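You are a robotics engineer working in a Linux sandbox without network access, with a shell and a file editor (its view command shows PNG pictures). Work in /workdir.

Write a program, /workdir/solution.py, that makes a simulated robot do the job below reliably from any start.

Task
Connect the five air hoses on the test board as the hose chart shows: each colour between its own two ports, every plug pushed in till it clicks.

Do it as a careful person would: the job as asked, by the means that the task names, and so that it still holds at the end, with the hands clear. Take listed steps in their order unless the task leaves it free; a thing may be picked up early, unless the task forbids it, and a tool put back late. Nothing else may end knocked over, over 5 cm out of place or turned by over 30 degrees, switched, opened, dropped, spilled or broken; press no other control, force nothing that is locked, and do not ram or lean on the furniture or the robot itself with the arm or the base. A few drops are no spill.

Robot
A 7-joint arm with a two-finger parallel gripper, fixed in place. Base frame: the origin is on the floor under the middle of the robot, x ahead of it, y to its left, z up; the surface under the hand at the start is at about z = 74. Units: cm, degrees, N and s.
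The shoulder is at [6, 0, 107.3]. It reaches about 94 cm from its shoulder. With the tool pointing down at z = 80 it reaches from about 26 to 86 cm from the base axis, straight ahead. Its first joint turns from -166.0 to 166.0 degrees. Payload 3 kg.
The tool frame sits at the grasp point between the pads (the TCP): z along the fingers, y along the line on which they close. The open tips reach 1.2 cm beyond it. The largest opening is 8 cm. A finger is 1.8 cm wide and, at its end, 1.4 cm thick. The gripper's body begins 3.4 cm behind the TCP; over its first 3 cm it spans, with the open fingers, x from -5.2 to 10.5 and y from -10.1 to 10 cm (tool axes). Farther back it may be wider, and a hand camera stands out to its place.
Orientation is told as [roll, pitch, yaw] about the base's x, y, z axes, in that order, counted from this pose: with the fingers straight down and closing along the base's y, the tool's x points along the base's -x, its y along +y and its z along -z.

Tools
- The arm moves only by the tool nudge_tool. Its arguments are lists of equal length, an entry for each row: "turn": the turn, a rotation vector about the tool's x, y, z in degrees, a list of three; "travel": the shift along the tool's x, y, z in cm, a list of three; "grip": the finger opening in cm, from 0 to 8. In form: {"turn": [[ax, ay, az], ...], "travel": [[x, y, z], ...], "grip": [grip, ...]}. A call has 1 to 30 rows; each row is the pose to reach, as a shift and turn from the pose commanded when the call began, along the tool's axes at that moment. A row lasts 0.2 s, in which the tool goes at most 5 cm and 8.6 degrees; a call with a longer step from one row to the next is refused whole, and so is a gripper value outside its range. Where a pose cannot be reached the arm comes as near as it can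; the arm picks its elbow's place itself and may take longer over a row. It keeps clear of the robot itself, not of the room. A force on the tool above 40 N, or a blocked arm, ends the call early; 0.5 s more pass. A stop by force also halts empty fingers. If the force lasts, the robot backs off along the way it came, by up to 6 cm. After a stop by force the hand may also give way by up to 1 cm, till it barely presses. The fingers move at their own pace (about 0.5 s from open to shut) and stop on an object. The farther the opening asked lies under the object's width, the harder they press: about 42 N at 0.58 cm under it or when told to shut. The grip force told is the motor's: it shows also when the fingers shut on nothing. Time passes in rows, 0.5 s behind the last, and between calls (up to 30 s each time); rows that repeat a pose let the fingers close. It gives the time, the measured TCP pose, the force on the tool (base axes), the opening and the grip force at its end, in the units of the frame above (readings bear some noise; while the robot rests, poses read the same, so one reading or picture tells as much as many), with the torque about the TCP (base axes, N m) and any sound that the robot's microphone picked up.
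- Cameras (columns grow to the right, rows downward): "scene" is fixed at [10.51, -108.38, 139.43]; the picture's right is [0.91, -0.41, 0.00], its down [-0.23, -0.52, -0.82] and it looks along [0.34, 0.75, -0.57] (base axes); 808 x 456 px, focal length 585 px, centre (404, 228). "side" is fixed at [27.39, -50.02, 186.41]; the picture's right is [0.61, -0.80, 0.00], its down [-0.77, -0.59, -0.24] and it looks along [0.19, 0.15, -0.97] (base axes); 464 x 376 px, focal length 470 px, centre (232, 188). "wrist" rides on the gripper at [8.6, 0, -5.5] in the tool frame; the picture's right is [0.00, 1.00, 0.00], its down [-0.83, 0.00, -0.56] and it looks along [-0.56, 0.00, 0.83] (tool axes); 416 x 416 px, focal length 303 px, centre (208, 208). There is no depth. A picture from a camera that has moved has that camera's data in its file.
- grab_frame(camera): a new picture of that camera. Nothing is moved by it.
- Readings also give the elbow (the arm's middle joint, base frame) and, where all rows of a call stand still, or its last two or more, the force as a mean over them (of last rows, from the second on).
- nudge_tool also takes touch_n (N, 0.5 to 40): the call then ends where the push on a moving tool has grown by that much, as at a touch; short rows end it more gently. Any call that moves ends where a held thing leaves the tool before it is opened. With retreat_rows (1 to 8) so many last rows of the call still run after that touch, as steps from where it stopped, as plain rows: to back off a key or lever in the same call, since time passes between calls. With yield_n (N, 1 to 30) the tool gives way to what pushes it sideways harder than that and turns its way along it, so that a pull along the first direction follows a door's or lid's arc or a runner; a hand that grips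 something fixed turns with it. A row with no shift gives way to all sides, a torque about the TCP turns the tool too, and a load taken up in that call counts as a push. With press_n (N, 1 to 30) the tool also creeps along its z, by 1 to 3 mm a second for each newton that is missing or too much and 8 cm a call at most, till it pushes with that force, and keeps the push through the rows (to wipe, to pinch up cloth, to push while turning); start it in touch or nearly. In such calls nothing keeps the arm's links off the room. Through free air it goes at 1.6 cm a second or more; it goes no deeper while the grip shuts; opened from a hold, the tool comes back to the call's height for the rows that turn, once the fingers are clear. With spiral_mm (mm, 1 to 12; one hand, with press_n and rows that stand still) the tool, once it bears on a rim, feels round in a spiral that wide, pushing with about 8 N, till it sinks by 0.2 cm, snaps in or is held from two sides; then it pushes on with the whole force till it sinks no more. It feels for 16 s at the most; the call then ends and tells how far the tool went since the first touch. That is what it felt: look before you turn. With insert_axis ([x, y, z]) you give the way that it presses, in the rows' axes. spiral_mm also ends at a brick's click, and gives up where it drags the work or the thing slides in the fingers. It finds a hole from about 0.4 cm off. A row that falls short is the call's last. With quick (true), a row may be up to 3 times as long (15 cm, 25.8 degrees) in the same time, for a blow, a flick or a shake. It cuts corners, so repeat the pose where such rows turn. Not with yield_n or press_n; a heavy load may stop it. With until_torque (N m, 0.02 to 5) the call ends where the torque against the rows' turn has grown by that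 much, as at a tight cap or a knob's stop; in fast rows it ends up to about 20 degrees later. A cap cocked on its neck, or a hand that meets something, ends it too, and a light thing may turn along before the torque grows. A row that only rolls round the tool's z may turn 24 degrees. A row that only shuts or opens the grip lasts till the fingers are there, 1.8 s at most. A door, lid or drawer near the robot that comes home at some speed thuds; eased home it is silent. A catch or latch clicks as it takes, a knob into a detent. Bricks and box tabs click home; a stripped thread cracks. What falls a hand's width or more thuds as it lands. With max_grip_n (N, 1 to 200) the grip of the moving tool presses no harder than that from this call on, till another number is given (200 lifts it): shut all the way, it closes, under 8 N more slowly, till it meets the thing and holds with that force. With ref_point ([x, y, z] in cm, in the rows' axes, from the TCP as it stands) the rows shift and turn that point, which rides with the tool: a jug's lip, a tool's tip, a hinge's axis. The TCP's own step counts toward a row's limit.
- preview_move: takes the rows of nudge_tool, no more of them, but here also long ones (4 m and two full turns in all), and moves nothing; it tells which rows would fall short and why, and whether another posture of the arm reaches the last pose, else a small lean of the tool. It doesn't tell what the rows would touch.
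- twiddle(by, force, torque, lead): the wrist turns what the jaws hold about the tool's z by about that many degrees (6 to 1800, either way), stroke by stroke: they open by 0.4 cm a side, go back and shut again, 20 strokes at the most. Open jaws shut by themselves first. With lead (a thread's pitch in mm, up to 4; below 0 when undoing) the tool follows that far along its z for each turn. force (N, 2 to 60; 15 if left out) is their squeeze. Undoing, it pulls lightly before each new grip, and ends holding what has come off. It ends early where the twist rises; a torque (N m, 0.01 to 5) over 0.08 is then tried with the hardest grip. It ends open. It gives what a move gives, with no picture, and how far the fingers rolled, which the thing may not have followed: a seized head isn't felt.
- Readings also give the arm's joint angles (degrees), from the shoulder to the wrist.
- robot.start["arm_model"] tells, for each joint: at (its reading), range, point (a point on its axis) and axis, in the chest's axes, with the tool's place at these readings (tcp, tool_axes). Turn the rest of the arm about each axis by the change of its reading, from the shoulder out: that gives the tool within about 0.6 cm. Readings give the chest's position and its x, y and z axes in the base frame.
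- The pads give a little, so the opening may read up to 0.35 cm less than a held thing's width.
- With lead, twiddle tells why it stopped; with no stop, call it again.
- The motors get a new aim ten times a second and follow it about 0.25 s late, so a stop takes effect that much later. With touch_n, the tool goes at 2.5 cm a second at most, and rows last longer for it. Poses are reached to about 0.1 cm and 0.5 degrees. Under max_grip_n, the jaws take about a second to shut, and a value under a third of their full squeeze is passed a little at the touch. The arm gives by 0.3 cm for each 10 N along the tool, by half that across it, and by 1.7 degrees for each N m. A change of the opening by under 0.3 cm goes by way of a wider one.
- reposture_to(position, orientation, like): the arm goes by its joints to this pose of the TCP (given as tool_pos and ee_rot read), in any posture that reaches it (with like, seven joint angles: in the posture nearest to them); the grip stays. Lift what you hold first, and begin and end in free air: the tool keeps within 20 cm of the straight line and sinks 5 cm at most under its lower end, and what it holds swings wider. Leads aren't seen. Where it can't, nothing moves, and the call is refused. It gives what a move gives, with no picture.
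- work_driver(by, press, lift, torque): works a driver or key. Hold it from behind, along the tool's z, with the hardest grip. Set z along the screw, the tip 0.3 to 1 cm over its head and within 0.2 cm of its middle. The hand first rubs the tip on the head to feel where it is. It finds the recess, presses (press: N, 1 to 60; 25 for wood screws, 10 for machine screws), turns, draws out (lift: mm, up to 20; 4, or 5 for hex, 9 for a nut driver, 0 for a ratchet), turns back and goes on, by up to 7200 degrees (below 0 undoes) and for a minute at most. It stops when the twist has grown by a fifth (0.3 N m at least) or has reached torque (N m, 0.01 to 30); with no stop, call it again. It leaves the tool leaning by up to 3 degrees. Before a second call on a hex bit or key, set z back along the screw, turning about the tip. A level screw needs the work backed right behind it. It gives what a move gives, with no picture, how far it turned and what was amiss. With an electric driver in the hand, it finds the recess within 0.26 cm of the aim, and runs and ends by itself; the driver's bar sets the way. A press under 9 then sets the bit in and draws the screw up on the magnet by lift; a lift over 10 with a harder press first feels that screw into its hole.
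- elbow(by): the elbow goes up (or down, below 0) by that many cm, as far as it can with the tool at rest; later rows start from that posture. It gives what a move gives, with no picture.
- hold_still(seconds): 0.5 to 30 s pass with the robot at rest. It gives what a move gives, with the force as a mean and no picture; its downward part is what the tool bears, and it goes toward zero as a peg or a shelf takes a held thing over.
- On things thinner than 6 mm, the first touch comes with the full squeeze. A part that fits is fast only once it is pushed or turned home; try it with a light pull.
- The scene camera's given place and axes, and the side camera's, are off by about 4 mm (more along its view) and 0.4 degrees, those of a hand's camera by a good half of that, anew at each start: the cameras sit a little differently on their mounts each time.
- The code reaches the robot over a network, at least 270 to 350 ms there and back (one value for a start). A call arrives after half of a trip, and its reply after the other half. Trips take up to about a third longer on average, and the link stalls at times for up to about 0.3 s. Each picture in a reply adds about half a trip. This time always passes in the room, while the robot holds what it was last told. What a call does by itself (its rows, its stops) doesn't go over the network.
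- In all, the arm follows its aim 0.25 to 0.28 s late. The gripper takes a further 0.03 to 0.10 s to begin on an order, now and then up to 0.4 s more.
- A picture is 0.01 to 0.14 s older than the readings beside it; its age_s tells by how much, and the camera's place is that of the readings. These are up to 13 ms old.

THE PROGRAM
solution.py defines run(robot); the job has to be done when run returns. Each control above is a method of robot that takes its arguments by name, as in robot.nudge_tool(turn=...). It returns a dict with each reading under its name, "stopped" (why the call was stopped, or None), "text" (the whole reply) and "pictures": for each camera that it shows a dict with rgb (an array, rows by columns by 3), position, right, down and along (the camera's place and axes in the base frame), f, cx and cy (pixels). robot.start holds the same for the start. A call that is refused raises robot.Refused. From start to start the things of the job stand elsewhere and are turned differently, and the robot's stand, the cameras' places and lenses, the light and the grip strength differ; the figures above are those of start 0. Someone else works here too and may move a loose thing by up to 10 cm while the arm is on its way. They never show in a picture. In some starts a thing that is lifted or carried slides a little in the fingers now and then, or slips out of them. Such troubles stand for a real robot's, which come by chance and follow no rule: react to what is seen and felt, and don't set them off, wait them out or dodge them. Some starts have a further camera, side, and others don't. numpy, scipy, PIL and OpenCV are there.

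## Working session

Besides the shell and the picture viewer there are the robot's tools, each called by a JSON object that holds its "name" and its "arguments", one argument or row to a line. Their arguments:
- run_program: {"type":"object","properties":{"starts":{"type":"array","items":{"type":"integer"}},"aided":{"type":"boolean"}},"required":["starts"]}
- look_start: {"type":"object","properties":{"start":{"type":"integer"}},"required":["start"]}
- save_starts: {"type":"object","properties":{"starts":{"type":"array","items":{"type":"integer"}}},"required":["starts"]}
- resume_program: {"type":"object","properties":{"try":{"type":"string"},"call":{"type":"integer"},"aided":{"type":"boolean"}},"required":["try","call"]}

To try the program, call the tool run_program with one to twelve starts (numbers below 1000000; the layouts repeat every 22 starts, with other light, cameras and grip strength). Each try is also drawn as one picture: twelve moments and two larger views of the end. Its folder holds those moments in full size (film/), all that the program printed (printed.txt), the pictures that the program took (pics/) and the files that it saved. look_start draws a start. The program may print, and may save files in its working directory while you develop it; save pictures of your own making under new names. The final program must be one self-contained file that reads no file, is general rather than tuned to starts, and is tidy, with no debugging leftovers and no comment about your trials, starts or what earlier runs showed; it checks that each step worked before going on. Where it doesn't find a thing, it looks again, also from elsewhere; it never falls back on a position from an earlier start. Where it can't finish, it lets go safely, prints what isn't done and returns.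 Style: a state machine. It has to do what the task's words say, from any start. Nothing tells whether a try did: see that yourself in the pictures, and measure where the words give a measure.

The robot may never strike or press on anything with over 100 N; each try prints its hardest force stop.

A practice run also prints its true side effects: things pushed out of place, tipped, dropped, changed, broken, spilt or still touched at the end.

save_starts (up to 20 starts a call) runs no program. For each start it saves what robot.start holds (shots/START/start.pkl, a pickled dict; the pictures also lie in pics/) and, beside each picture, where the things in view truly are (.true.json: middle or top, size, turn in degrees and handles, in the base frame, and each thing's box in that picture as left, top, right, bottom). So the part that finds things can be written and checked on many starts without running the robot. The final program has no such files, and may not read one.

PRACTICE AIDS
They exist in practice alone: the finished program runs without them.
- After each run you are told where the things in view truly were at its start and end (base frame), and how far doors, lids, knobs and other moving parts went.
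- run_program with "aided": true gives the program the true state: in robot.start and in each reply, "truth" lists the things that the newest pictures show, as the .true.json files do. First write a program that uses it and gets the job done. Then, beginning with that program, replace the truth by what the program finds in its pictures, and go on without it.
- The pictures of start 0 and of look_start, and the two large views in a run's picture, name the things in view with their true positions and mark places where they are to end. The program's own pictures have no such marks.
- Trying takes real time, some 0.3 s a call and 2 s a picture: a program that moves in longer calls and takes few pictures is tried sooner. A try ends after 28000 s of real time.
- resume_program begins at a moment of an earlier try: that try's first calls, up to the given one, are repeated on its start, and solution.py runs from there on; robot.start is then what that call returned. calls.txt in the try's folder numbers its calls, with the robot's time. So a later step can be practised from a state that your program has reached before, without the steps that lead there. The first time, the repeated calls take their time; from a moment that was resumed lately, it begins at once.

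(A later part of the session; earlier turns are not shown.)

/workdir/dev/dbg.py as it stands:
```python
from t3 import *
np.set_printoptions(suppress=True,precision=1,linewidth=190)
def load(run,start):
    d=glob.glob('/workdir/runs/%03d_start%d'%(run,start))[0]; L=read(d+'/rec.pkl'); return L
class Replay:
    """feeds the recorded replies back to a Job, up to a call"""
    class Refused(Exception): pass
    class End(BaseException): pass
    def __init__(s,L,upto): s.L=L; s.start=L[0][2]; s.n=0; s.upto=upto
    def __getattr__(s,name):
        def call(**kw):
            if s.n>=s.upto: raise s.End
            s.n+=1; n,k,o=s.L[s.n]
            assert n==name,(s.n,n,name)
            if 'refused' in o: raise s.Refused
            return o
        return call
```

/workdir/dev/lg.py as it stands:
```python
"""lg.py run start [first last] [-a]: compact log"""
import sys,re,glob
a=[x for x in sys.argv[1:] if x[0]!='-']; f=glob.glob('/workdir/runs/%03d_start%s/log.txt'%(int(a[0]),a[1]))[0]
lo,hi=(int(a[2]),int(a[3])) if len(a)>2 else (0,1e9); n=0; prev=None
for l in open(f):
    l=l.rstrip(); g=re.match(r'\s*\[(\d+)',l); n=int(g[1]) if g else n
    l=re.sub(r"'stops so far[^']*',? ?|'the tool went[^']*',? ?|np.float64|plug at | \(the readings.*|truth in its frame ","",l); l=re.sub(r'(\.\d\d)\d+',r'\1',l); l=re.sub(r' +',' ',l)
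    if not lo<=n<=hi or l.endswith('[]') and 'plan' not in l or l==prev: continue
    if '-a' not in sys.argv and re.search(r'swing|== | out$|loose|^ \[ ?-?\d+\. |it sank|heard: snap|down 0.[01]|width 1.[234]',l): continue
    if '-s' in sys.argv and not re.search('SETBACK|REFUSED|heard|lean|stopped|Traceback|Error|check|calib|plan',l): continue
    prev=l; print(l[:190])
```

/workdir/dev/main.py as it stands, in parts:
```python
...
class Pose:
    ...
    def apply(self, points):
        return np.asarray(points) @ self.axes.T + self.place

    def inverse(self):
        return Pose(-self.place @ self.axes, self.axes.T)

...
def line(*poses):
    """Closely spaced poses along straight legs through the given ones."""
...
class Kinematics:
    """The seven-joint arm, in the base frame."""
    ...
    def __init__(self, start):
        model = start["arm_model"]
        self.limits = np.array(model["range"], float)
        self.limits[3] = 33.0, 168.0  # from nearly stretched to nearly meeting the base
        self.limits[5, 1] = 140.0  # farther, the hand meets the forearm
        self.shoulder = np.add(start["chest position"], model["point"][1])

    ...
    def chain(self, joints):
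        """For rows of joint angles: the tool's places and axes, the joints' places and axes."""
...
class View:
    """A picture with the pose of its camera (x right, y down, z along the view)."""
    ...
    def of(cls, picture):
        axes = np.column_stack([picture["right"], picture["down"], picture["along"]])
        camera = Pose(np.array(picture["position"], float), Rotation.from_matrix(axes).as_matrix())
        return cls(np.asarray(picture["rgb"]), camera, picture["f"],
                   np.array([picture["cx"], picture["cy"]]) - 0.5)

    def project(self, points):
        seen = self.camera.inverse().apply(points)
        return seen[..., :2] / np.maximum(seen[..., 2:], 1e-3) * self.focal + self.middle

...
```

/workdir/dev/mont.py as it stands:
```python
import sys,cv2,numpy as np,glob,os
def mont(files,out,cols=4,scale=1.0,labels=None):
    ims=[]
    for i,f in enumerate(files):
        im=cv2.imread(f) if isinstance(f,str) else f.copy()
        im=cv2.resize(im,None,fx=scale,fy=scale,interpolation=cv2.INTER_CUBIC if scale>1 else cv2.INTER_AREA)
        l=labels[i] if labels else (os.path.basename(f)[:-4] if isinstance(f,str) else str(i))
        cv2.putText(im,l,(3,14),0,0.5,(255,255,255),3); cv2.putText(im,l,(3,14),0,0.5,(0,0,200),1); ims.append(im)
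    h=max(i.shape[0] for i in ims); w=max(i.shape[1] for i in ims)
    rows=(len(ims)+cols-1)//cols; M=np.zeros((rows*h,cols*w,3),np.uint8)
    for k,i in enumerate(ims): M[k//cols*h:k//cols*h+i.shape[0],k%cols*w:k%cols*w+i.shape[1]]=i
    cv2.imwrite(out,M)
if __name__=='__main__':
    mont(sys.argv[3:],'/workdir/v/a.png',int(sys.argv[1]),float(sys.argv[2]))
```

{"name": "run_program", "arguments": {
  "starts": [0,8,10,11,12,13,14,15],
  "aided": true
}}

```text
start 0: the program ran to its end; ended at 1221 s after 709 calls; force stops 0; side effects: test hose1 a on the floor; picture: runs/021_start0/film.png
truly, at the start (base frame, cm): blue air hose middle [51.7, -51.4, 74.4]; blue hose plug middle [51.0, -34.0, 74.6], turned 2.0 degrees; blue hose plug middle [52.4, -68.8, 74.6], turned 2.0 degrees; blue air hose middle [55.5, -7.2, 74.4]; blue hose plug middle [55.5, 10.2, 74.6], turned 0.0 degrees; blue hose plug middle [55.5, -24.6, 74.6], turned 0.0 degrees; red air hose middle [56.4, -54.5, 74.4]; red hose plug middle [56.4, -37.1, 74.6], turned 0.0 degrees; red hose plug middle [56.4, -71.9, 74.6], turned 0.0 degrees; yellow air hose middle [49.3, -5.3, 74.4]; yellow hose plug middle [49.1, 12.1, 74.6], turned 1.0 degrees; yellow hose plug middle [49.5, -22.7, 74.6], turned 1.0 degrees; green air hose middle [62.4, -5.8, 74.4]; green hose plug middle [63.6, 11.5, 74.6], turned -4.0 degrees; green hose plug middle [61.3, -23.2, 74.6], turned -4.0 degrees
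truly, at the end (base frame, cm): blue air hose middle [31.9, -13.6, 89.3]; blue hose plug middle [32.1, -11.0, 80.0], turned -105.0 degrees; blue hose plug middle [32.0, -19.0, 80.4], turned -65.0 degrees; blue air hose middle [12.2, -15.0, 4.8]; blue hose plug middle [6.3, -30.4, 1.1], turned -9.0 degrees; blue hose plug middle [21.0, -2.2, 5.1], turned 97.0 degrees; red air hose middle [43.3, -32.6, 88.0]; red hose plug middle [41.5, -37.8, 80.8], turned -102.0 degrees; red hose plug middle [41.5, -23.5, 80.4], turned 33.0 degrees; yellow air hose middle [38.4, -56.8, 82.0]; yellow hose plug middle [41.5, -45.2, 80.8], turned -86.0 degrees; yellow hose plug middle [36.2, -72.2, 75.0], turned -35.0 degrees; green air hose middle [29.6, -51.1, 81.7]; green hose plug middle [32.0, -38.9, 80.8], turned -78.0 degrees; green hose plug middle [28.5, -66.6, 75.0], turned -29.0 degrees; hose chart middle [78.9, -33.7, 87.3], turned -74.0 degrees
LIFT P: the hand has no room at the port
LIFT P: found no blue plug that the hand can get at
LIFT P: cannot get at the blue plug at [14.5 -4.6  0.6]
LIFT A: found no green plug that the hand can get at
LIFT A: found no green plug that the hand can get at
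LIFT A: found no green plug that the hand can get at
AIR 1: found no blue plug that the hand can get at
AIR 1: found no blue plug that the hand can get at
AIR 1: found no blue plug that the hand can get at
PUSH B: found no yellow plug that the hand can get at
PUSH B: found no yellow plug that the hand can get at
PUSH B: found no yellow plug that the hand can get at
Not done: no plug in LIFT A, AIR 1, PUSH P, PUSH B

start 8: the program ran to its end; ended at 1366 s after 755 calls; force stops 0; side effects: none; picture: runs/021_start8/film.png
truly, at the start (base frame, cm): blue air hose middle [49.9, 53.3, 74.4]; blue hose plug middle [32.8, 56.0, 74.6], turned 83.0 degrees; blue hose plug middle [66.9, 49.3, 74.6], turned 73.0 degrees; blue air hose middle [6.4, 61.0, 74.4]; blue hose plug middle [-11.0, 61.0, 74.6], turned 90.0 degrees; blue hose plug middle [23.8, 61.0, 74.6], turned 90.0 degrees; red air hose middle [60.9, 54.5, 74.4]; red hose plug middle [44.1, 58.9, 74.6], turned 75.0 degrees; red hose plug middle [77.8, 50.0, 74.6], turned 75.0 degrees; yellow air hose middle [9.2, 56.9, 74.4]; yellow hose plug middle [-8.2, 56.6, 74.6], turned 91.0 degrees; yellow hose plug middle [26.6, 57.2, 74.6], turned 91.0 degrees; green air hose middle [5.2, 65.4, 74.4]; green hose plug middle [-12.1, 66.2, 74.6], turned 87.0 degrees; green hose plug middle [22.6, 64.6, 74.6], turned 87.0 degrees
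truly, at the end (base frame, cm): blue air hose middle [39.0, 52.3, 76.9]; blue hose plug middle [52.9, 52.1, 74.8], turned 72.0 degrees; blue hose plug middle [31.1, 40.3, 76.0], turned 176.0 degrees; blue air hose middle [13.3, 37.7, 89.2]; blue hose plug middle [19.0, 37.0, 80.4], turned 180.0 degrees; blue hose plug middle [11.0, 37.0, 80.0], turned 141.0 degrees; red air hose middle [49.7, 47.0, 83.0]; red hose plug middle [37.8, 46.5, 80.8], turned 0.0 degrees; red hose plug middle [62.7, 52.8, 75.3], turned 82.0 degrees; yellow air hose middle [56.8, 42.2, 81.3]; yellow hose plug middle [45.2, 46.5, 80.8], turned 6.0 degrees; yellow hose plug middle [72.2, 38.1, 74.9], turned 54.0 degrees; green air hose middle [32.2, 38.5, 88.8]; green hose plug middle [38.8, 37.0, 80.8], turned 10.0 degrees; green hose plug middle [23.5, 37.0, 80.4], turned 151.0 degrees
PUSH P: the plug sits badly in the fingers
PUSH P: found no place to put the hose down
board: the arm stopped short: out of reach
PUSH P: the blue plug at [-0.1 -1.2  4.9] is no longer there
PUSH P: cannot get at the blue plug at [-1.3 -1.6  2.4]
PUSH P: found no blue plug that the hand can get at
PUSH A: the arm stopped short: out of reach
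PUSH A: found no red plug that the hand can get at
PUSH A: the arm stopped short: out of reach
PUSH A: found no red plug that the hand can get at
PUSH B: the arm stopped short: out of reach
PUSH B: found no yellow plug that the hand can get at
PUSH B: the arm stopped short: out of reach
PUSH B: found no yellow plug that the hand can get at
board: the arm stopped short: out of reach
board: the arm stopped short: out of reach
board: the arm stopped short: out of reach
board: the arm stopped short: out of reach
board: the arm stopped short: out of reach
board: the arm stopped short: out of reach
Not done: no plug in PUSH P, PUSH A, PUSH B

start 10: the program ran to its end; ended at 1831 s after 1514 calls; force stops 0; side effects: none; picture: runs/021_start10/film.png
truly, at the start (base frame, cm): blue air hose middle [56.3, 53.8, 74.4]; blue hose plug middle [39.3, 57.2, 74.6], turned 79.0 degrees; blue hose plug middle [73.4, 50.4, 74.6], turned 79.0 degrees; blue air hose middle [8.1, 60.2, 74.4]; blue hose plug middle [-9.3, 59.6, 74.6], turned 92.0 degrees; blue hose plug middle [25.4, 60.7, 74.7], turned 86.0 degrees; red air hose middle [52.7, 64.4, 74.4]; red hose plug middle [35.7, 68.0, 74.6], turned 78.0 degrees; red hose plug middle [69.7, 60.8, 74.6], turned 78.0 degrees; yellow air hose middle [14.8, 59.3, 74.4]; yellow hose plug middle [-2.2, 55.8, 74.6], turned 101.0 degrees; yellow hose plug middle [31.8, 62.9, 74.6], turned 102.0 degrees; green air hose middle [7.0, 69.6, 74.4]; green hose plug middle [-9.7, 74.3, 74.6], turned 74.0 degrees; green hose plug middle [23.8, 64.9, 74.6], turned 74.0 degrees
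truly, at the end (base frame, cm): blue air hose middle [-29.5, 47.5, 74.9]; blue hose plug middle [-41.6, 35.7, 74.7], turned -17.0 degrees; blue hose plug middle [-14.3, 55.1, 74.7], turned -69.0 degrees; blue air hose middle [13.1, 36.9, 89.2]; blue hose plug middle [19.0, 37.0, 80.4], turned -155.0 degrees; blue hose plug middle [11.0, 37.0, 80.0], turned 142.0 degrees; red air hose middle [48.8, 44.2, 83.4]; red hose plug middle [61.7, 48.4, 75.3], turned 114.0 degrees; red hose plug middle [37.8, 46.5, 80.8], turned -68.0 degrees; yellow air hose middle [56.6, 43.5, 80.4]; yellow hose plug middle [45.3, 46.5, 80.8], turned 5.0 degrees; yellow hose plug middle [72.4, 44.3, 74.8], turned 35.0 degrees; green air hose middle [32.2, 38.8, 88.6]; green hose plug middle [38.8, 37.0, 80.8], turned 11.0 degrees; green hose plug middle [23.5, 37.0, 80.4], turned 120.0 degrees
AIR 2: the fingers met something on their way to the blue plug at [14.9 28.   1.1]
PUSH P: the plug sits badly in the fingers
PUSH P: the plug sits badly in the fingers
PUSH P: found no place to put the hose down
PUSH P: the arm stopped short: out of reach
board: the arm stopped short: out of reach
PUSH P: found no way for the arm
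PUSH P: found no way for the arm
PUSH P: found no way for the arm
PUSH A: found no way for the arm
PUSH A: found no way for the arm
PUSH A: found no way for the arm
PUSH A: found no way for the arm
PUSH A: found no way for the arm
PUSH A: found no way for the arm
PUSH A: found no way for the arm
PUSH B: found no way for the arm
PUSH B: found no way for the arm
PUSH B: found no way for the arm
PUSH B: found no way for the arm
PUSH B: found no way for the arm
PUSH B: found no way for the arm
PUSH B: found no way for the arm
board: the arm stopped short: out of reach
board: the arm stopped short: out of reach
board: the arm stopped short: out of reach
board: the arm stopped short: out of reach
board: the arm stopped short: out of reach
board: the arm stopped short: out of reach
Not done: no plug in PUSH P, PUSH A, PUSH B

start 11: the program ran to its end; ended at 1530 s after 815 calls; force stops 0; side effects: none; picture: runs/021_start11/film.png
truly, at the start (base frame, cm): blue air hose middle [51.6, -49.9, 74.4]; blue hose plug middle [51.5, -32.5, 74.6], turned 0.0 degrees; blue hose plug middle [51.7, -67.3, 74.6], turned 0.0 degrees; blue air hose middle [64.7, -12.6, 74.4]; blue hose plug middle [66.4, 4.7, 74.6], turned -6.0 degrees; blue hose plug middle [62.9, -29.9, 74.6], turned -6.0 degrees; red air hose middle [57.8, -50.9, 74.4]; red hose plug middle [58.9, -33.6, 74.6], turned -4.0 degrees; red hose plug middle [56.8, -68.3, 74.6], turned -4.0 degrees; yellow air hose middle [52.1, -7.9, 74.4]; yellow hose plug middle [50.1, 9.4, 74.6], turned 7.0 degrees; yellow hose plug middle [54.2, -25.1, 74.6], turned 7.0 degrees; green air hose middle [60.6, 0.4, 74.4]; green hose plug middle [59.9, 17.8, 74.6], turned 2.0 degrees; green hose plug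 middle [61.3, -17.0, 74.6], turned 2.0 degrees
truly, at the end (base frame, cm): blue air hose middle [40.7, -12.7, 87.9]; blue hose plug middle [41.6, -14.0, 80.4], turned -61.0 degrees; blue hose plug middle [41.5, -6.1, 80.0], turned -74.0 degrees; blue air hose middle [32.3, -8.4, 89.3]; blue hose plug middle [32.0, -14.0, 80.4], turned 116.0 degrees; blue hose plug middle [32.0, -6.0, 80.0], turned 102.0 degrees; red air hose middle [41.2, -45.1, 82.0]; red hose plug middle [44.2, -60.1, 75.0], turned 176.0 degrees; red hose plug middle [41.5, -32.8, 80.8], turned 83.0 degrees; yellow air hose middle [33.6, -47.8, 80.7]; yellow hose plug middle [41.4, -40.3, 80.8], turned -83.0 degrees; yellow hose plug middle [35.0, -60.8, 74.9], turned -116.0 degrees; green air hose middle [35.8, -44.2, 82.4]; green hose plug middle [32.0, -33.8, 80.8], turned 11.0 degrees; green hose plug middle [32.1, -56.9, 74.9], turned -45.0 degrees
LIFT UP: the plug did not go in
LIFT UP: the fingers met something on their way to the green plug at [ 3.6 39.2  0.6]
LIFT UP: the fingers met something on their way to the green plug at [ 3.6 39.2  0.6]
LIFT P: the arm stopped short: stopped in row 10: the held thing left the tool; the commanded pose is now the measured one
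LIFT A: the plug sits badly in the fingers
LIFT A: the green plug at [ -4.6 -33.    2.1] is no longer there
LIFT A: the green plug at [ -3.9 -32.    1.4] is no longer there
LIFT A: the green plug at [ -4.  -32.    1.2] is no longer there
LIFT A: the green plug at [ -3.9 -32.    1.3] is no longer there
LIFT A: the green plug at [ -4.  -32.    1.2] is no longer there
LIFT A: the green plug at [ -3.9 -32.    1.6] is no longer there
PUSHER OUT: the arm stopped short: stopped in row 8: the held thing left the tool; the commanded pose is now the measured one
PUSH P: the plug sits badly in the fingers
PUSH P: found no place to put the hose down
PUSH A: found no red plug that the hand can get at
PUSH A: found no red plug that the hand can get at
PUSH A: found no red plug that the hand can get at
PUSH B: found no yellow plug that the hand can get at
PUSH B: found no yellow plug that the hand can get at
PUSH B: found no yellow plug that the hand can get at
Not done: no plug in LIFT A, PUSH A, PUSH B

start 12: the program ran to its end; ended at 1274 s after 707 calls; force stops 0; side effects: none; picture: runs/021_start12/film.png
truly, at the start (base frame, cm): blue air hose middle [68.7, 11.8, 74.4]; blue hose plug middle [59.0, 26.3, 74.6], turned 34.0 degrees; blue hose plug middle [78.4, -2.7, 74.6], turned 34.0 degrees; blue air hose middle [40.7, 51.2, 74.4]; blue hose plug middle [28.3, 63.4, 74.6], turned 46.0 degrees; blue hose plug middle [53.2, 39.0, 74.6], turned 46.0 degrees; red air hose middle [74.4, 19.8, 74.4]; red hose plug middle [63.2, 33.1, 74.6], turned 40.0 degrees; red hose plug middle [85.7, 6.5, 74.6], turned 40.0 degrees; yellow air hose middle [40.8, 42.8, 74.4]; yellow hose plug middle [27.6, 54.2, 74.6], turned 49.0 degrees; yellow hose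 plug middle [53.9, 31.4, 74.6], turned 49.0 degrees; green air hose middle [50.6, 49.4, 74.4]; green hose plug middle [37.0, 60.2, 74.6], turned 51.0 degrees; green hose plug middle [64.2, 38.5, 74.6], turned 51.0 degrees; hose chart middle [71.3, 55.4, 87.3], turned -41.0 degrees
truly, at the end (base frame, cm): blue air hose middle [23.5, 45.6, 81.5]; blue hose plug middle [33.5, 39.3, 80.0], turned 104.0 degrees; blue hose plug middle [20.8, 55.6, 74.7], turned -46.0 degrees; blue air hose middle [27.9, 31.1, 89.0]; blue hose plug middle [26.8, 32.5, 80.0], turned -84.0 degrees; blue hose plug middle [32.5, 26.9, 80.4], turned -20.0 degrees; red air hose middle [62.9, 13.9, 81.3]; red hose plug middle [52.5, 20.3, 80.8], turned -27.0 degrees; red hose plug middle [77.6, 8.1, 74.9], turned 48.0 degrees; yellow air hose middle [64.1, 4.8, 81.8]; yellow hose plug middle [57.8, 15.1, 80.8], turned -41.0 degrees; yellow hose plug middle [73.6, -7.7, 75.0], turned 11.0 degrees; green air hose middle [44.6, 18.6, 86.7]; green hose plug middle [46.5, 12.9, 80.8], turned -35.0 degrees; green hose plug middle [35.7, 23.6, 80.4], turned 73.0 degrees; hose chart middle [71.3, 55.4, 87.3], turned -41.0 degrees
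LIFT UP: the arm stopped short: stopped in row 8: the held thing left the tool; the commanded pose is now the measured one
PUSH P: the plug sits badly in the fingers
PUSH P: found no place to put the hose down
AIR 1: the plug is not in its port
AIR 1: the plug sits badly in the fingers
PUSH P: the blue plug at [15.2 35.7  0.6] is no longer there
PUSH P: the fingers missed the blue plug at [17.5 33.7  2.7]
PUSH P: the blue plug at [13.3 33.9  0.6] is no longer there
PUSH P: the blue plug at [10.7 35.6  0.8] is no longer there
PUSH P: the blue plug at [ 9.6 35.7  0.6] is no longer there
PUSH A: found no red plug that the hand can get at
PUSH A: found no red plug that the hand can get at
PUSH A: found no red plug that the hand can get at
PUSH B: found no yellow plug that the hand can get at
PUSH B: found no yellow plug that the hand can get at
PUSH B: found no yellow plug that the hand can get at
Not done: no plug in PUSH P, PUSH A, PUSH B

start 13: the program ran to its end; ended at 1180 s after 637 calls; force stops 0; side effects: none; picture: runs/021_start13/film.png
truly, at the start (base frame, cm): blue air hose middle [51.1, -47.8, 74.4]; blue hose plug middle [50.7, -30.4, 74.6], turned 1.0 degrees; blue hose plug middle [51.5, -65.2, 74.6], turned 1.0 degrees; blue air hose middle [54.7, -4.7, 74.4]; blue hose plug middle [55.4, 12.7, 74.6], turned -2.0 degrees; blue hose plug middle [54.1, -22.1, 74.6], turned -2.0 degrees; red air hose middle [63.2, -43.0, 74.4]; red hose plug middle [59.7, -26.0, 74.6], turned 12.0 degrees; red hose plug middle [66.7, -60.0, 74.6], turned 12.0 degrees; yellow air hose middle [50.4, -0.4, 74.4]; yellow hose plug middle [50.8, 17.0, 74.6], turned -1.0 degrees; yellow hose plug middle [50.1, -17.8, 74.6], turned -1.0 degrees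; green air hose middle [61.5, -1.4, 74.4]; green hose plug middle [63.8, 15.8, 74.6], turned -8.0 degrees; green hose plug middle [59.2, -18.7, 74.6], turned -8.0 degrees
truly, at the end (base frame, cm): blue air hose middle [39.5, -10.0, 88.8]; blue hose plug middle [41.5, -14.0, 80.4], turned 171.0 degrees; blue hose plug middle [41.5, -6.0, 80.0], turned 149.0 degrees; blue air hose middle [31.9, -7.7, 88.9]; blue hose plug middle [32.0, -6.0, 80.0], turned -113.0 degrees; blue hose plug middle [32.0, -14.0, 80.4], turned -32.0 degrees; red air hose middle [40.0, -45.0, 82.9]; red hose plug middle [37.1, -59.8, 75.1], turned 154.0 degrees; red hose plug middle [41.5, -32.8, 80.8], turned 75.0 degrees; yellow air hose middle [38.3, -52.2, 81.8]; yellow hose plug middle [41.5, -40.3, 80.8], turned -84.0 degrees; yellow hose plug middle [36.2, -67.8, 75.0], turned -33.0 degrees; green air hose middle [33.7, -27.7, 88.4]; green hose plug middle [32.0, -18.5, 80.4], turned -148.0 degrees; green hose plug middle [32.0, -33.8, 80.8], turned 99.0 degrees; hose chart middle [80.1, -17.0, 87.3], turned -103.0 degrees
AIR 1: the arm stopped short: stopped in row 7: the held thing left the tool; the commanded pose is now the measured one
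PUSH P: the plug sits badly in the fingers
PUSH P: the plug sits badly in the fingers
PUSH P: found no place to put the hose down
PUSH A: found no red plug that the hand can get at
PUSH A: found no red plug that the hand can get at
PUSH A: found no red plug that the hand can get at
PUSH B: found no yellow plug that the hand can get at
PUSH B: found no yellow plug that the hand can get at
PUSH B: found no yellow plug that the hand can get at
Not done: no plug in PUSH A, PUSH B

start 14: the program ran to its end; ended at 1283 s after 691 calls; force stops 0; side effects: test hose0 a on the floor; test hose0 b on the floor; picture: runs/021_start14/film.png
truly, at the start (base frame, cm): blue air hose middle [57.3, 51.0, 74.5]; blue hose plug middle [42.9, 60.4, 74.7], turned 42.0 degrees; blue hose plug middle [73.7, 46.2, 74.6], turned 82.0 degrees; blue air hose middle [9.9, 59.6, 74.4]; blue hose plug middle [-7.5, 59.9, 74.6], turned 89.0 degrees; blue hose plug middle [27.3, 59.4, 74.6], turned 89.0 degrees; red air hose middle [51.3, 54.4, 74.4]; red hose plug middle [34.2, 57.7, 74.6], turned 79.0 degrees; red hose plug middle [68.4, 52.0, 74.6], turned 86.0 degrees; yellow air hose middle [9.1, 54.4, 74.4]; yellow hose plug middle [-8.3, 53.4, 74.6], turned 93.0 degrees; yellow hose plug middle [26.5, 55.4, 74.6], turned 93.0 degrees; green air hose middle [1.5, 65.1, 74.4]; green hose plug middle [-15.4, 61.1, 74.6], turned 103.0 degrees; green hose plug middle [18.5, 69.0, 74.6], turned 103.0 degrees
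truly, at the end (base frame, cm): blue air hose middle [-30.1, 70.3, 0.8]; blue hose plug middle [-16.9, 76.0, 0.8], turned -116.0 degrees; blue hose plug middle [-33.9, 55.3, 0.9], turned -11.0 degrees; blue air hose middle [12.4, 36.5, 88.8]; blue hose plug middle [11.0, 37.0, 80.0], turned -60.0 degrees; blue hose plug middle [19.0, 37.0, 80.4], turned 26.0 degrees; red air hose middle [32.6, 48.6, 87.9]; red hose plug middle [23.5, 46.5, 80.4], turned -58.0 degrees; red hose plug middle [37.8, 46.5, 80.8], turned 180.0 degrees; yellow air hose middle [55.9, 41.2, 80.4]; yellow hose plug middle [45.2, 46.5, 80.8], turned 5.0 degrees; yellow hose plug middle [71.3, 36.9, 74.8], turned 61.0 degrees; green air hose middle [50.7, 36.9, 81.8]; green hose plug middle [38.8, 37.0, 80.8], turned 10.0 degrees; green hose plug middle [65.6, 40.3, 75.0], turned 83.0 degrees
LIFT A: found no green plug that the hand can get at
LIFT A: the arm stopped short: out of reach
LIFT A: found no green plug that the hand can get at
PUSH P: the plug sits badly in the fingers
PUSH P: found no place to put the hose down
PUSH P: the arm stopped short: out of reach
board: the arm stopped short: out of reach
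PUSH P: the arm stopped short: out of reach
PUSH P: found no blue plug that the hand can get at
PUSH B: the arm stopped short: out of reach
PUSH B: found no yellow plug that the hand can get at
PUSH B: the arm stopped short: out of reach
PUSH B: found no yellow plug that the hand can get at
board: the arm stopped short: out of reach
board: the arm stopped short: out of reach
board: the arm stopped short: out of reach
board: the arm stopped short: out of reach
board: the arm stopped short: out of reach
board: the arm stopped short: out of reach
Not done: no plug in LIFT A, PUSH P, PUSH B

start 15: the program ran to its end; ended at 1173 s after 659 calls; force stops 0; side effects: test hose0 a on the floor; test hose0 b on the floor; picture: runs/021_start15/film.png
truly, at the start (base frame, cm): blue air hose middle [53.9, 52.3, 74.4]; blue hose plug middle [36.8, 55.5, 74.6], turned 80.0 degrees; blue hose plug middle [71.1, 49.2, 74.6], turned 80.0 degrees; blue air hose middle [8.4, 56.9, 74.4]; blue hose plug middle [-9.0, 58.6, 74.6], turned 84.0 degrees; blue hose plug middle [25.7, 55.2, 74.6], turned 84.0 degrees; red air hose middle [45.1, 65.2, 74.4]; red hose plug middle [28.0, 62.2, 74.6], turned 100.0 degrees; red hose plug middle [62.3, 68.1, 74.6], turned 100.0 degrees; yellow air hose middle [0.1, 54.3, 74.4]; yellow hose plug middle [-17.2, 53.2, 74.6], turned 93.0 degrees; yellow hose plug middle [17.5, 55.3, 74.6], turned 93.0 degrees; green air hose middle [3.4, 64.1, 74.4]; green hose plug middle [-14.0, 62.9, 74.6], turned 94.0 degrees; green hose plug middle [20.8, 65.4, 74.6], turned 94.0 degrees
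truly, at the end (base frame, cm): blue air hose middle [-35.2, 73.4, 0.7]; blue hose plug middle [-46.8, 83.1, 0.7], turned -88.0 degrees; blue hose plug middle [-36.0, 59.0, 0.9], turned 160.0 degrees; blue air hose middle [7.9, 37.0, 89.1]; blue hose plug middle [14.0, 37.0, 80.4], turned -157.0 degrees; blue hose plug middle [6.0, 37.0, 80.0], turned 140.0 degrees; red air hose middle [25.1, 45.2, 89.2]; red hose plug middle [32.8, 46.5, 80.8], turned -9.0 degrees; red hose plug middle [18.5, 46.5, 80.4], turned 88.0 degrees; yellow air hose middle [52.1, 43.6, 81.7]; yellow hose plug middle [40.2, 46.5, 80.8], turned 5.0 degrees; yellow hose plug middle [67.7, 42.4, 75.0], turned 63.0 degrees; green air hose middle [27.6, 38.8, 88.3]; green hose plug middle [33.8, 37.0, 80.8], turned 9.0 degrees; green hose plug middle [18.5, 37.0, 80.4], turned 121.0 degrees
LIFT UP: the arm stopped short: out of reach
PUSH P: the plug sits badly in the fingers
PUSH P: found no place to put the hose down
PUSH P: the arm stopped short: out of reach
board: the arm stopped short: out of reach
PUSH P: found no way for the arm
PUSH P: found no blue plug that the hand can get at
PUSH B: the arm stopped short: out of reach
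PUSH B: found no yellow plug that the hand can get at
PUSH B: the arm stopped short: out of reach
PUSH B: found no yellow plug that the hand can get at
board: the arm stopped short: out of reach
board: the arm stopped short: out of reach
board: the arm stopped short: out of reach
board: the arm stopped short: out of reach
board: the arm stopped short: out of reach
board: the arm stopped short: out of reach
Not done: no plug in PUSH P, PUSH B
```

```bash
cd /workdir/dev && python lg.py 21 13 | cut -c1-170 | tail -42; python lg.py 21 0 | cut -c1-170 | head -50
```

```text
[303] down 0.24 [-0.5 0.3 0.6]
[315] plan ['blue [17.1 34.8 0.9]'] ('blue [17.1 34.8 0.9]', (6.3), (8.33)) []
[320] close [17.07 34.77 0.78] 11.1 7.2 0.96 0.0 | [-0.13 0.01 0.04]
[320] grasp 8.33 0.0 0 55.0 [-0.45 0. 0.96] [ 0. -1. 0.] 3.2
[322] down 0.26 [-0.3 -0.5 -0.3]
[324] held [ 0.08 -0.25] 1.34 | [ 0.03 0.04 -0.18]
[326] held None 1.34 | [-0. -0.03 -0.07]
[327] SETBACK the plug sits badly in the fingers
[339] plan ['blue [13.1 33.3 1. ]'] ('blue [13.1 33.3 1. ]', (3.0), (11.33)) []
[344] close [13.01 33.23 1. ] 6.8 19.1 0.96 0.0 | [-0.08 -0.05 0.03]
[344] grasp 8.0 0.0 -12 46.0 [-0.45 0. 0.96] [ 0. -1. 0.] 2.3
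[348] held [-0.04 -0.15] 1.3 | [-0.05 -0.03 -0.01]
[350] held None 1.29 | [0.08 0.02 0.06]
[351] SETBACK the plug sits badly in the fingers
[352] SETBACK found no place to put the hose down
 [354 nudge_tool t=733.5] ['heard: thud']
[370] plan ['blue [ 5.1 37.8 1.1]'] ('blue [ 5.1 37.8 1.1]', (5.0), (3.33)) []
[376] close [ 5.07 37.9 1.03] 47.4 18.0 0.94 0.0 | [-0.14 0. -0.01]
[376] grasp 1.66 0.0 0 38.0 [-0.45 0. 0.96] [ 0. -1. 0.] 2.3
[380] held [-0.16 0.04] 1.35 | [-0.25 0.03 -0.03]
[382] held [0. 0.06] 1.35 | [-0.03 -0.04 -0.12]
[384] pushed [ 0.08 -0.02 1.2 ] 0.07 {} True [-0.2 0.4 5.6] 792.9
[388] stands [ 0. -0.01 1.23] 0.85 | [-0.07 -0.02 -0.05]
[406] plan [] None []
[427] plan [] None []
[428] SETBACK found no red plug that the hand can get at
[446] plan [] None []
[467] plan [] None []
[468] SETBACK found no red plug that the hand can get at
[486] plan [] None []
[507] plan [] None []
[508] SETBACK found no red plug that the hand can get at
[526] plan [] None []
[547] plan [] None []
[548] SETBACK found no yellow plug that the hand can get at
[566] plan [] None []
[587] plan [] None []
[588] SETBACK found no yellow plug that the hand can get at
[606] plan [] None []
[627] plan [] None []
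[628] SETBACK found no yellow plug that the hand can get at
[637] check [('PUSHER IN', (1.26), 0.91), ('LIFT UP', (1.17), 0.93), ('LIFT P', (1.11), 0.82), ('AIR 2', (1.14), 0.85), ('LIFT A', (1.23), 0.9), ('PUSHER OUT', (1.28), 0.
[26] calibration 8 46 [0.59 1.51 0. ] [-0.1 0.09 -0.24]
[35] plan ['yellow [13. 6.9 0.6]', 'yellow [12.6 41.5 0.6]'] ('yellow [12.6 41.5 0.6]', (-8.0), (3.33)) []
[40] close [12.64 41.52 0.59] 91.9 -0.2 0.96 0.0 | [-0.04 0.12 0.01]
[40] grasp 3.33 0.0 0 42.0 [-0.45 0. 0.96] [ 0. -1. 0.] 3.2
[44] held [0.06 0.11] 1.34 | [-0.01 0.04 0.02]
[45] lay yellow [ 1.2 -41.9 0.9] -86.25
[48] held [-0.02 -0.06] 1.34 | [-0.03 -0. -0.11]
[50] pushed [-0.08 0.03 1.17] -0.01 {} True [-1.4 0.6 5.7] 86.5
[54] stands [-0.04 0.02 1.14] 0.92 | [-0.13 -0.04 -0.05]
[65] plan ['green [24.8 6.5 0.6]', 'green [27.1 40.9 0.6]'] ('green [27.1 40.9 0.6]', (-5.2), (3.33)) []
[70] close [27.05 40.95 0.56] 85.3 -0.6 0.97 0.0 | [-0.07 0.03 0.04]
[70] grasp 3.33 0.0 0 42.0 [-0.45 0. 0.96] [ 0. -1. 0.] 3.2
[74] held [0.04 0.05] 1.38 | [ 0.07 -0.01 0.06]
[75] lay green [ -7.7 -35.6 0.9] -87.5
 REFUSED reposture_to it found no way there; nothing moved
[80] held [ 0. -0.01] 1.38 | [-0.06 -0.01 0.03]
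[82] pushed [-0.13 -0.16 1.22] -0.2 {} True [0.1 0.5 7.2] 153.6
[86] stands [-0.04 0.04 1.28] 0.81 | [ 0.01 -0.16 -0.05]
[94] plan ['blue [19. 5. 0.6]'] ('blue [19. 5. 0.6]', (-8.4), (3.33)) ['blue [12. 40. 0.6]']
[99] close [18.96 5. 0.57] -87.7 4.2 0.95 0.0 | [ 0.01 -0.05 0.04]
[99] grasp 3.33 0.0 0 75.0 [-0.45 0. 0.9 ] [ 0. -1. 0.] 3.2
[119] plan ['blue [12. 5.7 0.6]', 'blue [12.1 40. 0.6]'] ('blue [12.1 40. 0.6]', (-8.4), (3.33)) []
[124] close [12.06 40.05 0.69] 98.8 1.9 0.85 0.0 | [-0.06 0.04 0.01]
[124] grasp 3.33 0.0 0 42.0 [-0.45 0. 0.96] [ 0. -1. 0.] 3.2
[128] held [0.02 0.3 ] 1.37 | [-0.07 -0.05 0.02]
[129] lay blue [15.4 28. 0.9] 10.0
[132] held [-0.02 0.93] 1.37 | [-0.1 0.01 -0.04]
[134] pushed [-0.03 -0.14 1.74] 0.15 {} False [-0.8 -1. 7.7] 277.8
[135] again [-0.04 -0.19 1.66] False [-4. 3.8 19.7] 280.2
[137] held [-4.00e-02 -6.52e+01] 1.37 | [ 0.03 -0.05 -0.48]
[138] SETBACK the hand has no room at the port
 [141 nudge_tool t=296.4] ["stopped in row 9: the force on the tool changed by as much as was asked; the commanded pose now lies on the row's line, as far along as the to
 [143 nudge_tool t=301.9] ['heard: thud, thud, thud']
[153] plan ['blue [-6.4 70.3 0.6]'] None []
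[168] plan ['blue [-6.4 70.3 0.6]'] None []
[189] plan ['blue [-6.4 70.3 0.6]'] None []
[190] SETBACK found no blue plug that the hand can get at
[202] plan ['blue [14.4 -4.4 1.2]', 'blue [ 15.8 -39.1 0.6]', 'blue [-6.4 70.3 0.6]'] ('blue [14.4 -4.4 1.2]', (-9.1), (3.0)) []
[207] close [14.54 -4.63 0.69] 92.1 3.2 0.95 0.0 | [ 0.02 0.13 -0.08]
[208] SETBACK cannot get at the blue [14.5 -4.6 0.6]
[220] plan ['blue [14.5 -4.6 0.6]', 'blue [ 15.8 -39.1 0.6]', 'blue [-6.4 70.3 0.6]'] ('blue [ 15.8 -39.1 0.6]', (0.3), (8.33)) []
[226] close [ 15.86 -39.2 0.64] -88.2 2.2 0.97 0.0 | [ 0.02 -0.06 -0.03]
[226] grasp 8.33 0.0 0 55.0 [-0.45 0. 0.96] [ 0. -1. 0.] 3.2
[230] held [-0.04 -0.07] 1.35 | [-0.02 -0.03 -0.01]
[231] lay blue [15.4 28. 0.9] 10.0
[234] held [-0.04 0. ] 1.35 | [ 0.07 -0.04 0.02]
[236] pushed [-0.09 -0.03 1.29] 0.04 {} True [-1.8 0.2 5.4] 465.9
[240] stands [-0.01 0.01 1.18] 0.94 | [-0.08 -0.03 -0.08]
[248] plan ['blue [14.7 28.7 1. ]'] ('blue [14.7 28.7 1. ]', (-3.4), (0.0)) []
[254] close [14.74 28.71 0.95] 22.5 7.5 0.92 0.0 | [-0.14 -0.01 0.05]
```

```bash
cd /workdir/dev && cat pic.py; python - <<'E'
import dbg,cv2,numpy as np
ims=[]
for r,s,c in ((21,13,326),(21,13,350),(21,0,128),(21,0,132)):
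    L=dbg.load(r,s); ims.append(L[c][2]['pictures']['wrist']['rgb'][...,::-1])
cv2.imwrite('/workdir/v/a.png',np.hstack(ims))
E
```

```text
"""pic.py run start call.. : montage of the pictures of these calls (scene ones cropped round the board)"""
import sys,dbg,snap
from main import *
from mont import mont
def pics(run,start,calls,cols=4,scale=1.0,at=(3,0,5),half=110):
    L=dbg.load(run,start); B=snap.load(run,start,calls[0]).arm.board; ims=[]
    for c in calls:
        while not L[c][2].get('pictures'): c+=1
        (k,p),=list(L[c][2]['pictures'].items())[:1]; v=View.of(p); im=v.rgb[...,::-1]
        if k=='scene':
            q=np.clip(v.project(B.apply(at)).astype(int),half,[808-half,456-half]); im=cv2.resize(im[q[1]-half:q[1]+half,q[0]-half:q[0]+half],(416,416),interpolation=cv2.INTER_CUBIC)
        ims.append(im)
    mont(ims,'../v/a.png',cols,scale,[str(c) for c in calls])
if __name__=='__main__':
    a=list(map(int,sys.argv[1:])); pics(a[0],a[1],a[2:])
```

View /workdir/v/a.png

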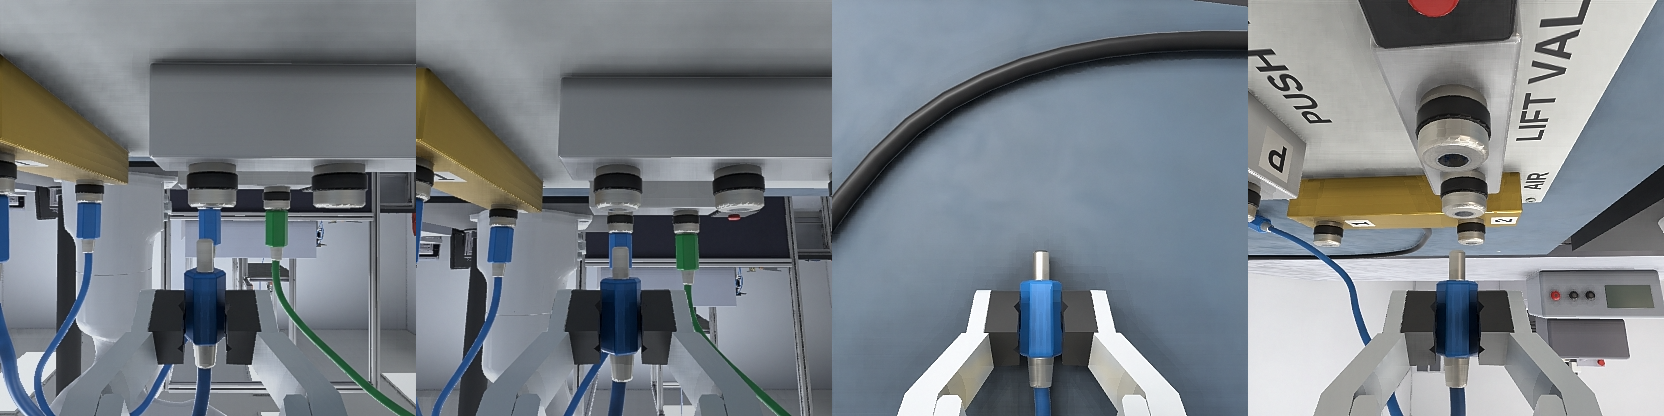

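```bash
cd /workdir/dev && python lg.py 21 8 -a | grep -A22 -m1 "sits badly" | cut -c1-250; echo; python lg.py 21 0 132 146 -a | cut -c1-200; python - <<'E'
import dbg,snap,numpy as np
np.set_printoptions(suppress=True,precision=1,linewidth=200)
L=dbg.load(21,0); J=snap.load(21,0,139); B=J.arm.board.inverse()
for c in range(136,146):
    n,kw,o=L[c]
    if 'tool_pos' in o: print(c,n,B.apply(o['tool_pos']),np.array(o['joint angles']),o['gripper_width'],o['ft_force'])
E
```

```text
[306] SETBACK the plug sits badly in the fingers
[306] == put_aside 635.9 PUSH P
[307] SETBACK found no place to put the hose down
[307] == withdraw 635.9 PUSH P
 [309 nudge_tool t=645.5] ['heard: pop']
[310] out
[310] == next_step 645.5 PUSH P
[310] == check_board 645.5 None
[310] swing [ 60. 43. 36. 56. -25. 132. -181.] [[ 70. 41. -5. 55. -23. 105. -117.]] 645.5
[316] check [('PUSHER IN', (1.15), 0.92), ('LIFT UP', (1.1), 0.88), ('LIFT P', (1.11), 0.77), ('AIR 2', (1.22), 0.82), ('LIFT A', (1.15), 0.87), ('PUSHER OUT', (1.22), 0.87), ('AIR 1', (-21.
 [320 nudge_tool t=666.8] ["out of reach, approached as far as the arm can: row 15 (row 15: the arm would meet the robot's body; short by 3.8 cm and 6.0 degrees)", 'heard: thud']
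[321] SETBACK the arm stopped short: out of reach
[321] == withdraw 666.8 None
[324] out
[324] == next_step 670.2 None
[324] == find_plug 670.2 PUSH P
[339] loose ['b [ 10.7 -23.3 0.6] -119 0 0.93', 'b [-0.1 -1.2 4.9] -173 46 0.88', 'y [ -3.4 -42.6 0.9] -101 14 0.92', 'r [ 11.2 -33.1 1.4] -49 28 0.91']
[339] plan ['blue [-0.1 -1.2 4.9]'] ('blue [-0.1 -1.2 4.9]', (-11.7), (0.0)) []
[339] == inspect 689.8 PUSH P
[339] swing [ 24. 30. 40. 79. -49. 93. -47.] [[ 68. -8. 1. 122. -2. 70. -26.]] 689.8
[345] SETBACK the blue [-0.1 -1.2 4.9] is no longer there
[345] == withdraw 699.8 PUSH P
[348] out

[132] held [-0.02 0.93] 1.37 | [-0.1 0.01 -0.04]
 [134 nudge_tool t=277.8] ['stopped in row 3: it sank and bears again, or is held from two sides; the commanded pose is now the measured one']
[134] pushed [-0.03 -0.14 1.74] 0.15 {} False [-0.8 -1. 7.7] 277.8
[135] again [-0.04 -0.19 1.66] False [-4. 3.8 19.7] 280.2
[137] held [-4.00e-02 -6.52e+01] 1.37 | [ 0.03 -0.05 -0.48]
[138] SETBACK the hand has no room at the port
[138] == put_aside 282.2 LIFT P
 [141 nudge_tool t=296.4] ["stopped in row 9: the force on the tool changed by as much as was asked; the commanded pose now lies on the row's line, as far along as the tool got"]
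[141] == withdraw 296.4 LIFT P
 [143 nudge_tool t=301.9] ['heard: thud, thud, thud']
[144] out
[144] == next_step 301.9 LIFT P
[144] == find_plug 301.9 LIFT P
[144] swing [ -21. -23. -42. 130. 0. 90. -142.] [[ 34. -16. 8. 129. -20. 104. -62.]] 301.9
136 nudge_tool [-4.5 10.2  9. ] [ -13.8    3.7  -29.   156.5   33.4   43.5 -156.5] 1.37 [0.1, 0.2, -0.6]
139 nudge_tool [-4.5 10.2 42.9] [ -19.   -34.6  -23.5  134.4    9.2   93.2 -121.9] 1.37 [0.8, 1.0, -1.3]
140 nudge_tool [-13.    1.9   5.6] [ -17.7   16.3  -41.2  150.9   35.6   46.7 -175.9] 1.37 [-0.7, 0.1, -0.1]
141 nudge_tool [-13.    1.7   2.8] [ -20.9   22.6  -36.6  148.7   42.1   45.3 -180.9] 1.37 [-0.5, 0.8, 2.2]
142 nudge_tool [-13.    1.7   2.8] [ -20.9   22.6  -36.6  148.7   42.1   45.3 -180.9] 3.16 [0.2, -1.4, 0.0]
143 nudge_tool [-13.2  -3.3  36. ] [ -21.4  -23.2  -41.9  130.5    0.    89.6 -142.2] 3.16 [-0.4, 0.2, -0.4]
145 reposture_to [-1.1 45.6 37.9] [ 31.8 -15.7  10.1 129.2 -20.2 104.2 -62.2] 3.16 [0.5, 0.9, -0.5]
```

```bash
cd /workdir/dev && python - <<'E'
import dbg,snap,numpy as np,glob,re
from main import *
np.set_printoptions(suppress=True,precision=0,linewidth=200)
seen=set()
for d in sorted(glob.glob('/workdir/runs/019_*')+glob.glob('/workdir/runs/021_*')):
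    r,s=map(int,re.findall(r'(\d+)_start(\d+)',d)[0]); L=dbg.load(r,s); K=Kinematics(L[0][2]); last=None
    for c,(n,kw,o) in enumerate(L):
        t=o.get('text','')
        if 'out of reach' in t:
            q=np.array(o['joint angles']); key=tuple((q/12).round())
            if key in seen: continue
            seen.add(key)
            m=re.search(r'\((row.*?)\)',t)
            p,a,pts,_=K.chain(q[None])
            print(r,s,c,q,'tcp',p[0],'elbow',pts[0,3],'wrist',pts[0,4],m and m[1][:70])
E
```

```text
19 5 85 [ 164.   42. -102.  141.   -3.   41.   83.] tcp [ 35.  40. 103.] elbow [-11.  13. 132.] wrist [ 18.  36. 118.] row 7: the arm would meet the robot's body; short by 2.5 cm and 0.0 de
21 10 371 [ 17.  44. 124. 130. -52. 111. -26.] tcp [ -7.  36. 112.] elbow [ 22.  12. 133.] wrist [-12.  32. 133.] row 16: the arm would meet the robot's body; short by 2.0 cm and 2.0 d
21 10 385 [ 10.  38. 118. 146. -78. 108. -70.] tcp [  2.  40. 105.] elbow [ 21.  10. 135.] wrist [-11.  30. 121.] row 15: the arm would meet the robot's body; short by 4.0 cm and 6.0 d
21 10 1435 [  2.  28. 124. 145. -74.  99. -73.] tcp [  1.  41. 106.] elbow [ 16.   7. 137.] wrist [-11.  30. 121.] row 15: the arm would meet the robot's body; short by 3.5 cm and 5.0 d
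21 10 1449 [-17.  21. 140. 146. -69.  90. -75.] tcp [  2.  40. 106.] elbow [ 13.   4. 139.] wrist [-11.  30. 121.] row 15: the arm would meet the robot's body; short by 4.1 cm and 6.0 d
21 10 1468 [ 97. -20.  19. 150. -57.  71. -83.] tcp [  3.  40. 106.] elbow [  4.  -3. 140.] wrist [ -9.  29. 121.] row 14: the arm would meet the robot's body; short by 2.0 cm and 3.0 d
21 10 1482 [ 89. -20.  26. 150. -56.  69. -84.] tcp [  3.  40. 106.] elbow [  2.  -4. 140.] wrist [ -9.  29. 121.] row 14: the arm would meet the robot's body; short by 1.6 cm and 3.0 d
21 10 1496 [ -3.  29. 128. 147. -73.  98. -73.] tcp [  2.  40. 106.] elbow [ 17.   6. 137.] wrist [-10.  29. 122.] row 14: the arm would meet the robot's body; short by 0.5 cm and 1.0 d
21 14 201 [ 31.  59. 121. 129. -58. 124. -18.] tcp [ -8.  36. 112.] elbow [ 24.  19. 127.] wrist [-13.  32. 134.] row 17: the arm would meet the robot's body; short by 4.2 cm and 4.0 d
21 14 369 [ 40.  62. 118. 125. -60. 128. -16.] tcp [-12.  36. 112.] elbow [ 21.  22. 126.] wrist [-16.  33. 134.] row 17: the arm would meet the robot's body; short by 1.0 cm and 1.0 d
21 14 405 [ 21.  48. 122. 130. -54. 115. -23.] tcp [ -7.  36. 112.] elbow [ 23.  14. 132.] wrist [-12.  32. 133.] row 16: the arm would meet the robot's body; short by 1.9 cm and 2.0 d
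21 14 491 [ 38.  64. 119. 127. -61. 129. -14.] tcp [-10.  36. 111.] elbow [ 23.  22. 125.] wrist [-14.  33. 133.] row 17: the arm would meet the robot's body; short by 3.0 cm and 3.0 d
21 14 640 [-18.  21. 140. 146. -69.  90. -76.] tcp [  2.  40. 106.] elbow [ 13.   3. 139.] wrist [-10.  29. 121.] row 15: the arm would meet the robot's body; short by 3.9 cm and 6.0 d
21 14 687 [ -9.  27. 132. 147. -71.  95. -74.] tcp [  2.  40. 106.] elbow [ 16.   5. 138.] wrist [-10.  29. 122.] row 14: the arm would meet the robot's body; short by 0.6 cm and 1.0 d
21 15 85 [ 164.   42. -102.  139.   -2.   44.   82.] tcp [ 35.  40. 104.] elbow [-11.  13. 132.] wrist [ 18.  37. 119.] row 7: the arm would meet the robot's body; short by 1.2 cm and 0.0 de
21 15 582 [-20.  25. 142. 147. -66.  87. -79.] tcp [  1.  40. 106.] elbow [ 15.   2. 139.] wrist [ -9.  29. 123.] row 13: the arm would meet the robot's body; short by 3.8 cm and 6.0 d
21 15 627 [131. -20. -12. 147. -59.  77. -83.] tcp [  1.  40. 106.] elbow [  9.  -1. 140.] wrist [ -9.  29. 123.] row 13: the arm would meet the robot's body; short by 4.2 cm and 7.0 d
21 15 641 [119. -20.  -2. 148. -57.  74. -85.] tcp [  2.  40. 106.] elbow [  8.  -3. 140.] wrist [ -9.  29. 123.] row 13: the arm would meet the robot's body; short by 1.2 cm and 2.0 d
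21 15 655 [110. -20.   6. 148. -55.  72. -86.] tcp [  2.  40. 106.] elbow [  6.  -3. 140.] wrist [ -9.  29. 122.] row 12: the arm would meet the robot's body; short by 0.4 cm and 1.0 d
21 8 624 [ 33.  58. 119. 127. -58. 123. -18.] tcp [-10.  36. 112.] elbow [ 23.  20. 127.] wrist [-14.  33. 133.] row 17: the arm would meet the robot's body; short by 2.8 cm and 3.0 d
21 8 679 [132. -18. -13. 148. -63.  80. -79.] tcp [  2.  40. 106.] elbow [  9.  -0. 140.] wrist [-10.  29. 121.] row 14: the arm would meet the robot's body; short by 1.0 cm and 2.0 d
21 8 707 [107. -17.  10. 148. -60.  74. -82.] tcp [  3.  41. 106.] elbow [  5.  -2. 140.] wrist [ -9.  29. 121.] row 14: the arm would meet the robot's body; short by 1.1 cm and 2.0 d
```

```bash
cd /workdir/dev && python - <<'E'
import dbg,cv2,numpy as np
from main import *
ims=[]
for r,s,c in ((21,14,201),(21,10,385),(21,15,85)):
    L=dbg.load(r,s)
    while 'scene' not in (L[c][2].get('pictures') or {}): c+=1
    p=L[c][2]['pictures']['scene']; v=View.of(p); im=v.rgb[...,::-1].copy(); print(c,p['position'])
    for x,y in ((0,0),(-20,0),(-20,20),(-20,-20),(-20,40)):
        a,b=v.project(np.array([[x,y,74.],[x,y,140]])).astype(int); cv2.line(im,tuple(map(int,a)),tuple(map(int,b)),(0,255,255),1); cv2.putText(im,'%d,%d'%(x,y),tuple(map(int,a)),0,.4,(0,0,255))
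    ims.append(im)
cv2.imwrite('/workdir/v/a.png',np.vstack(ims[:2]))
E
```

```text
202 [122.   -2.2 174.5]
386 [104.2  24.2 159.5]
86 [ 98.1  -1.  140.2]
```

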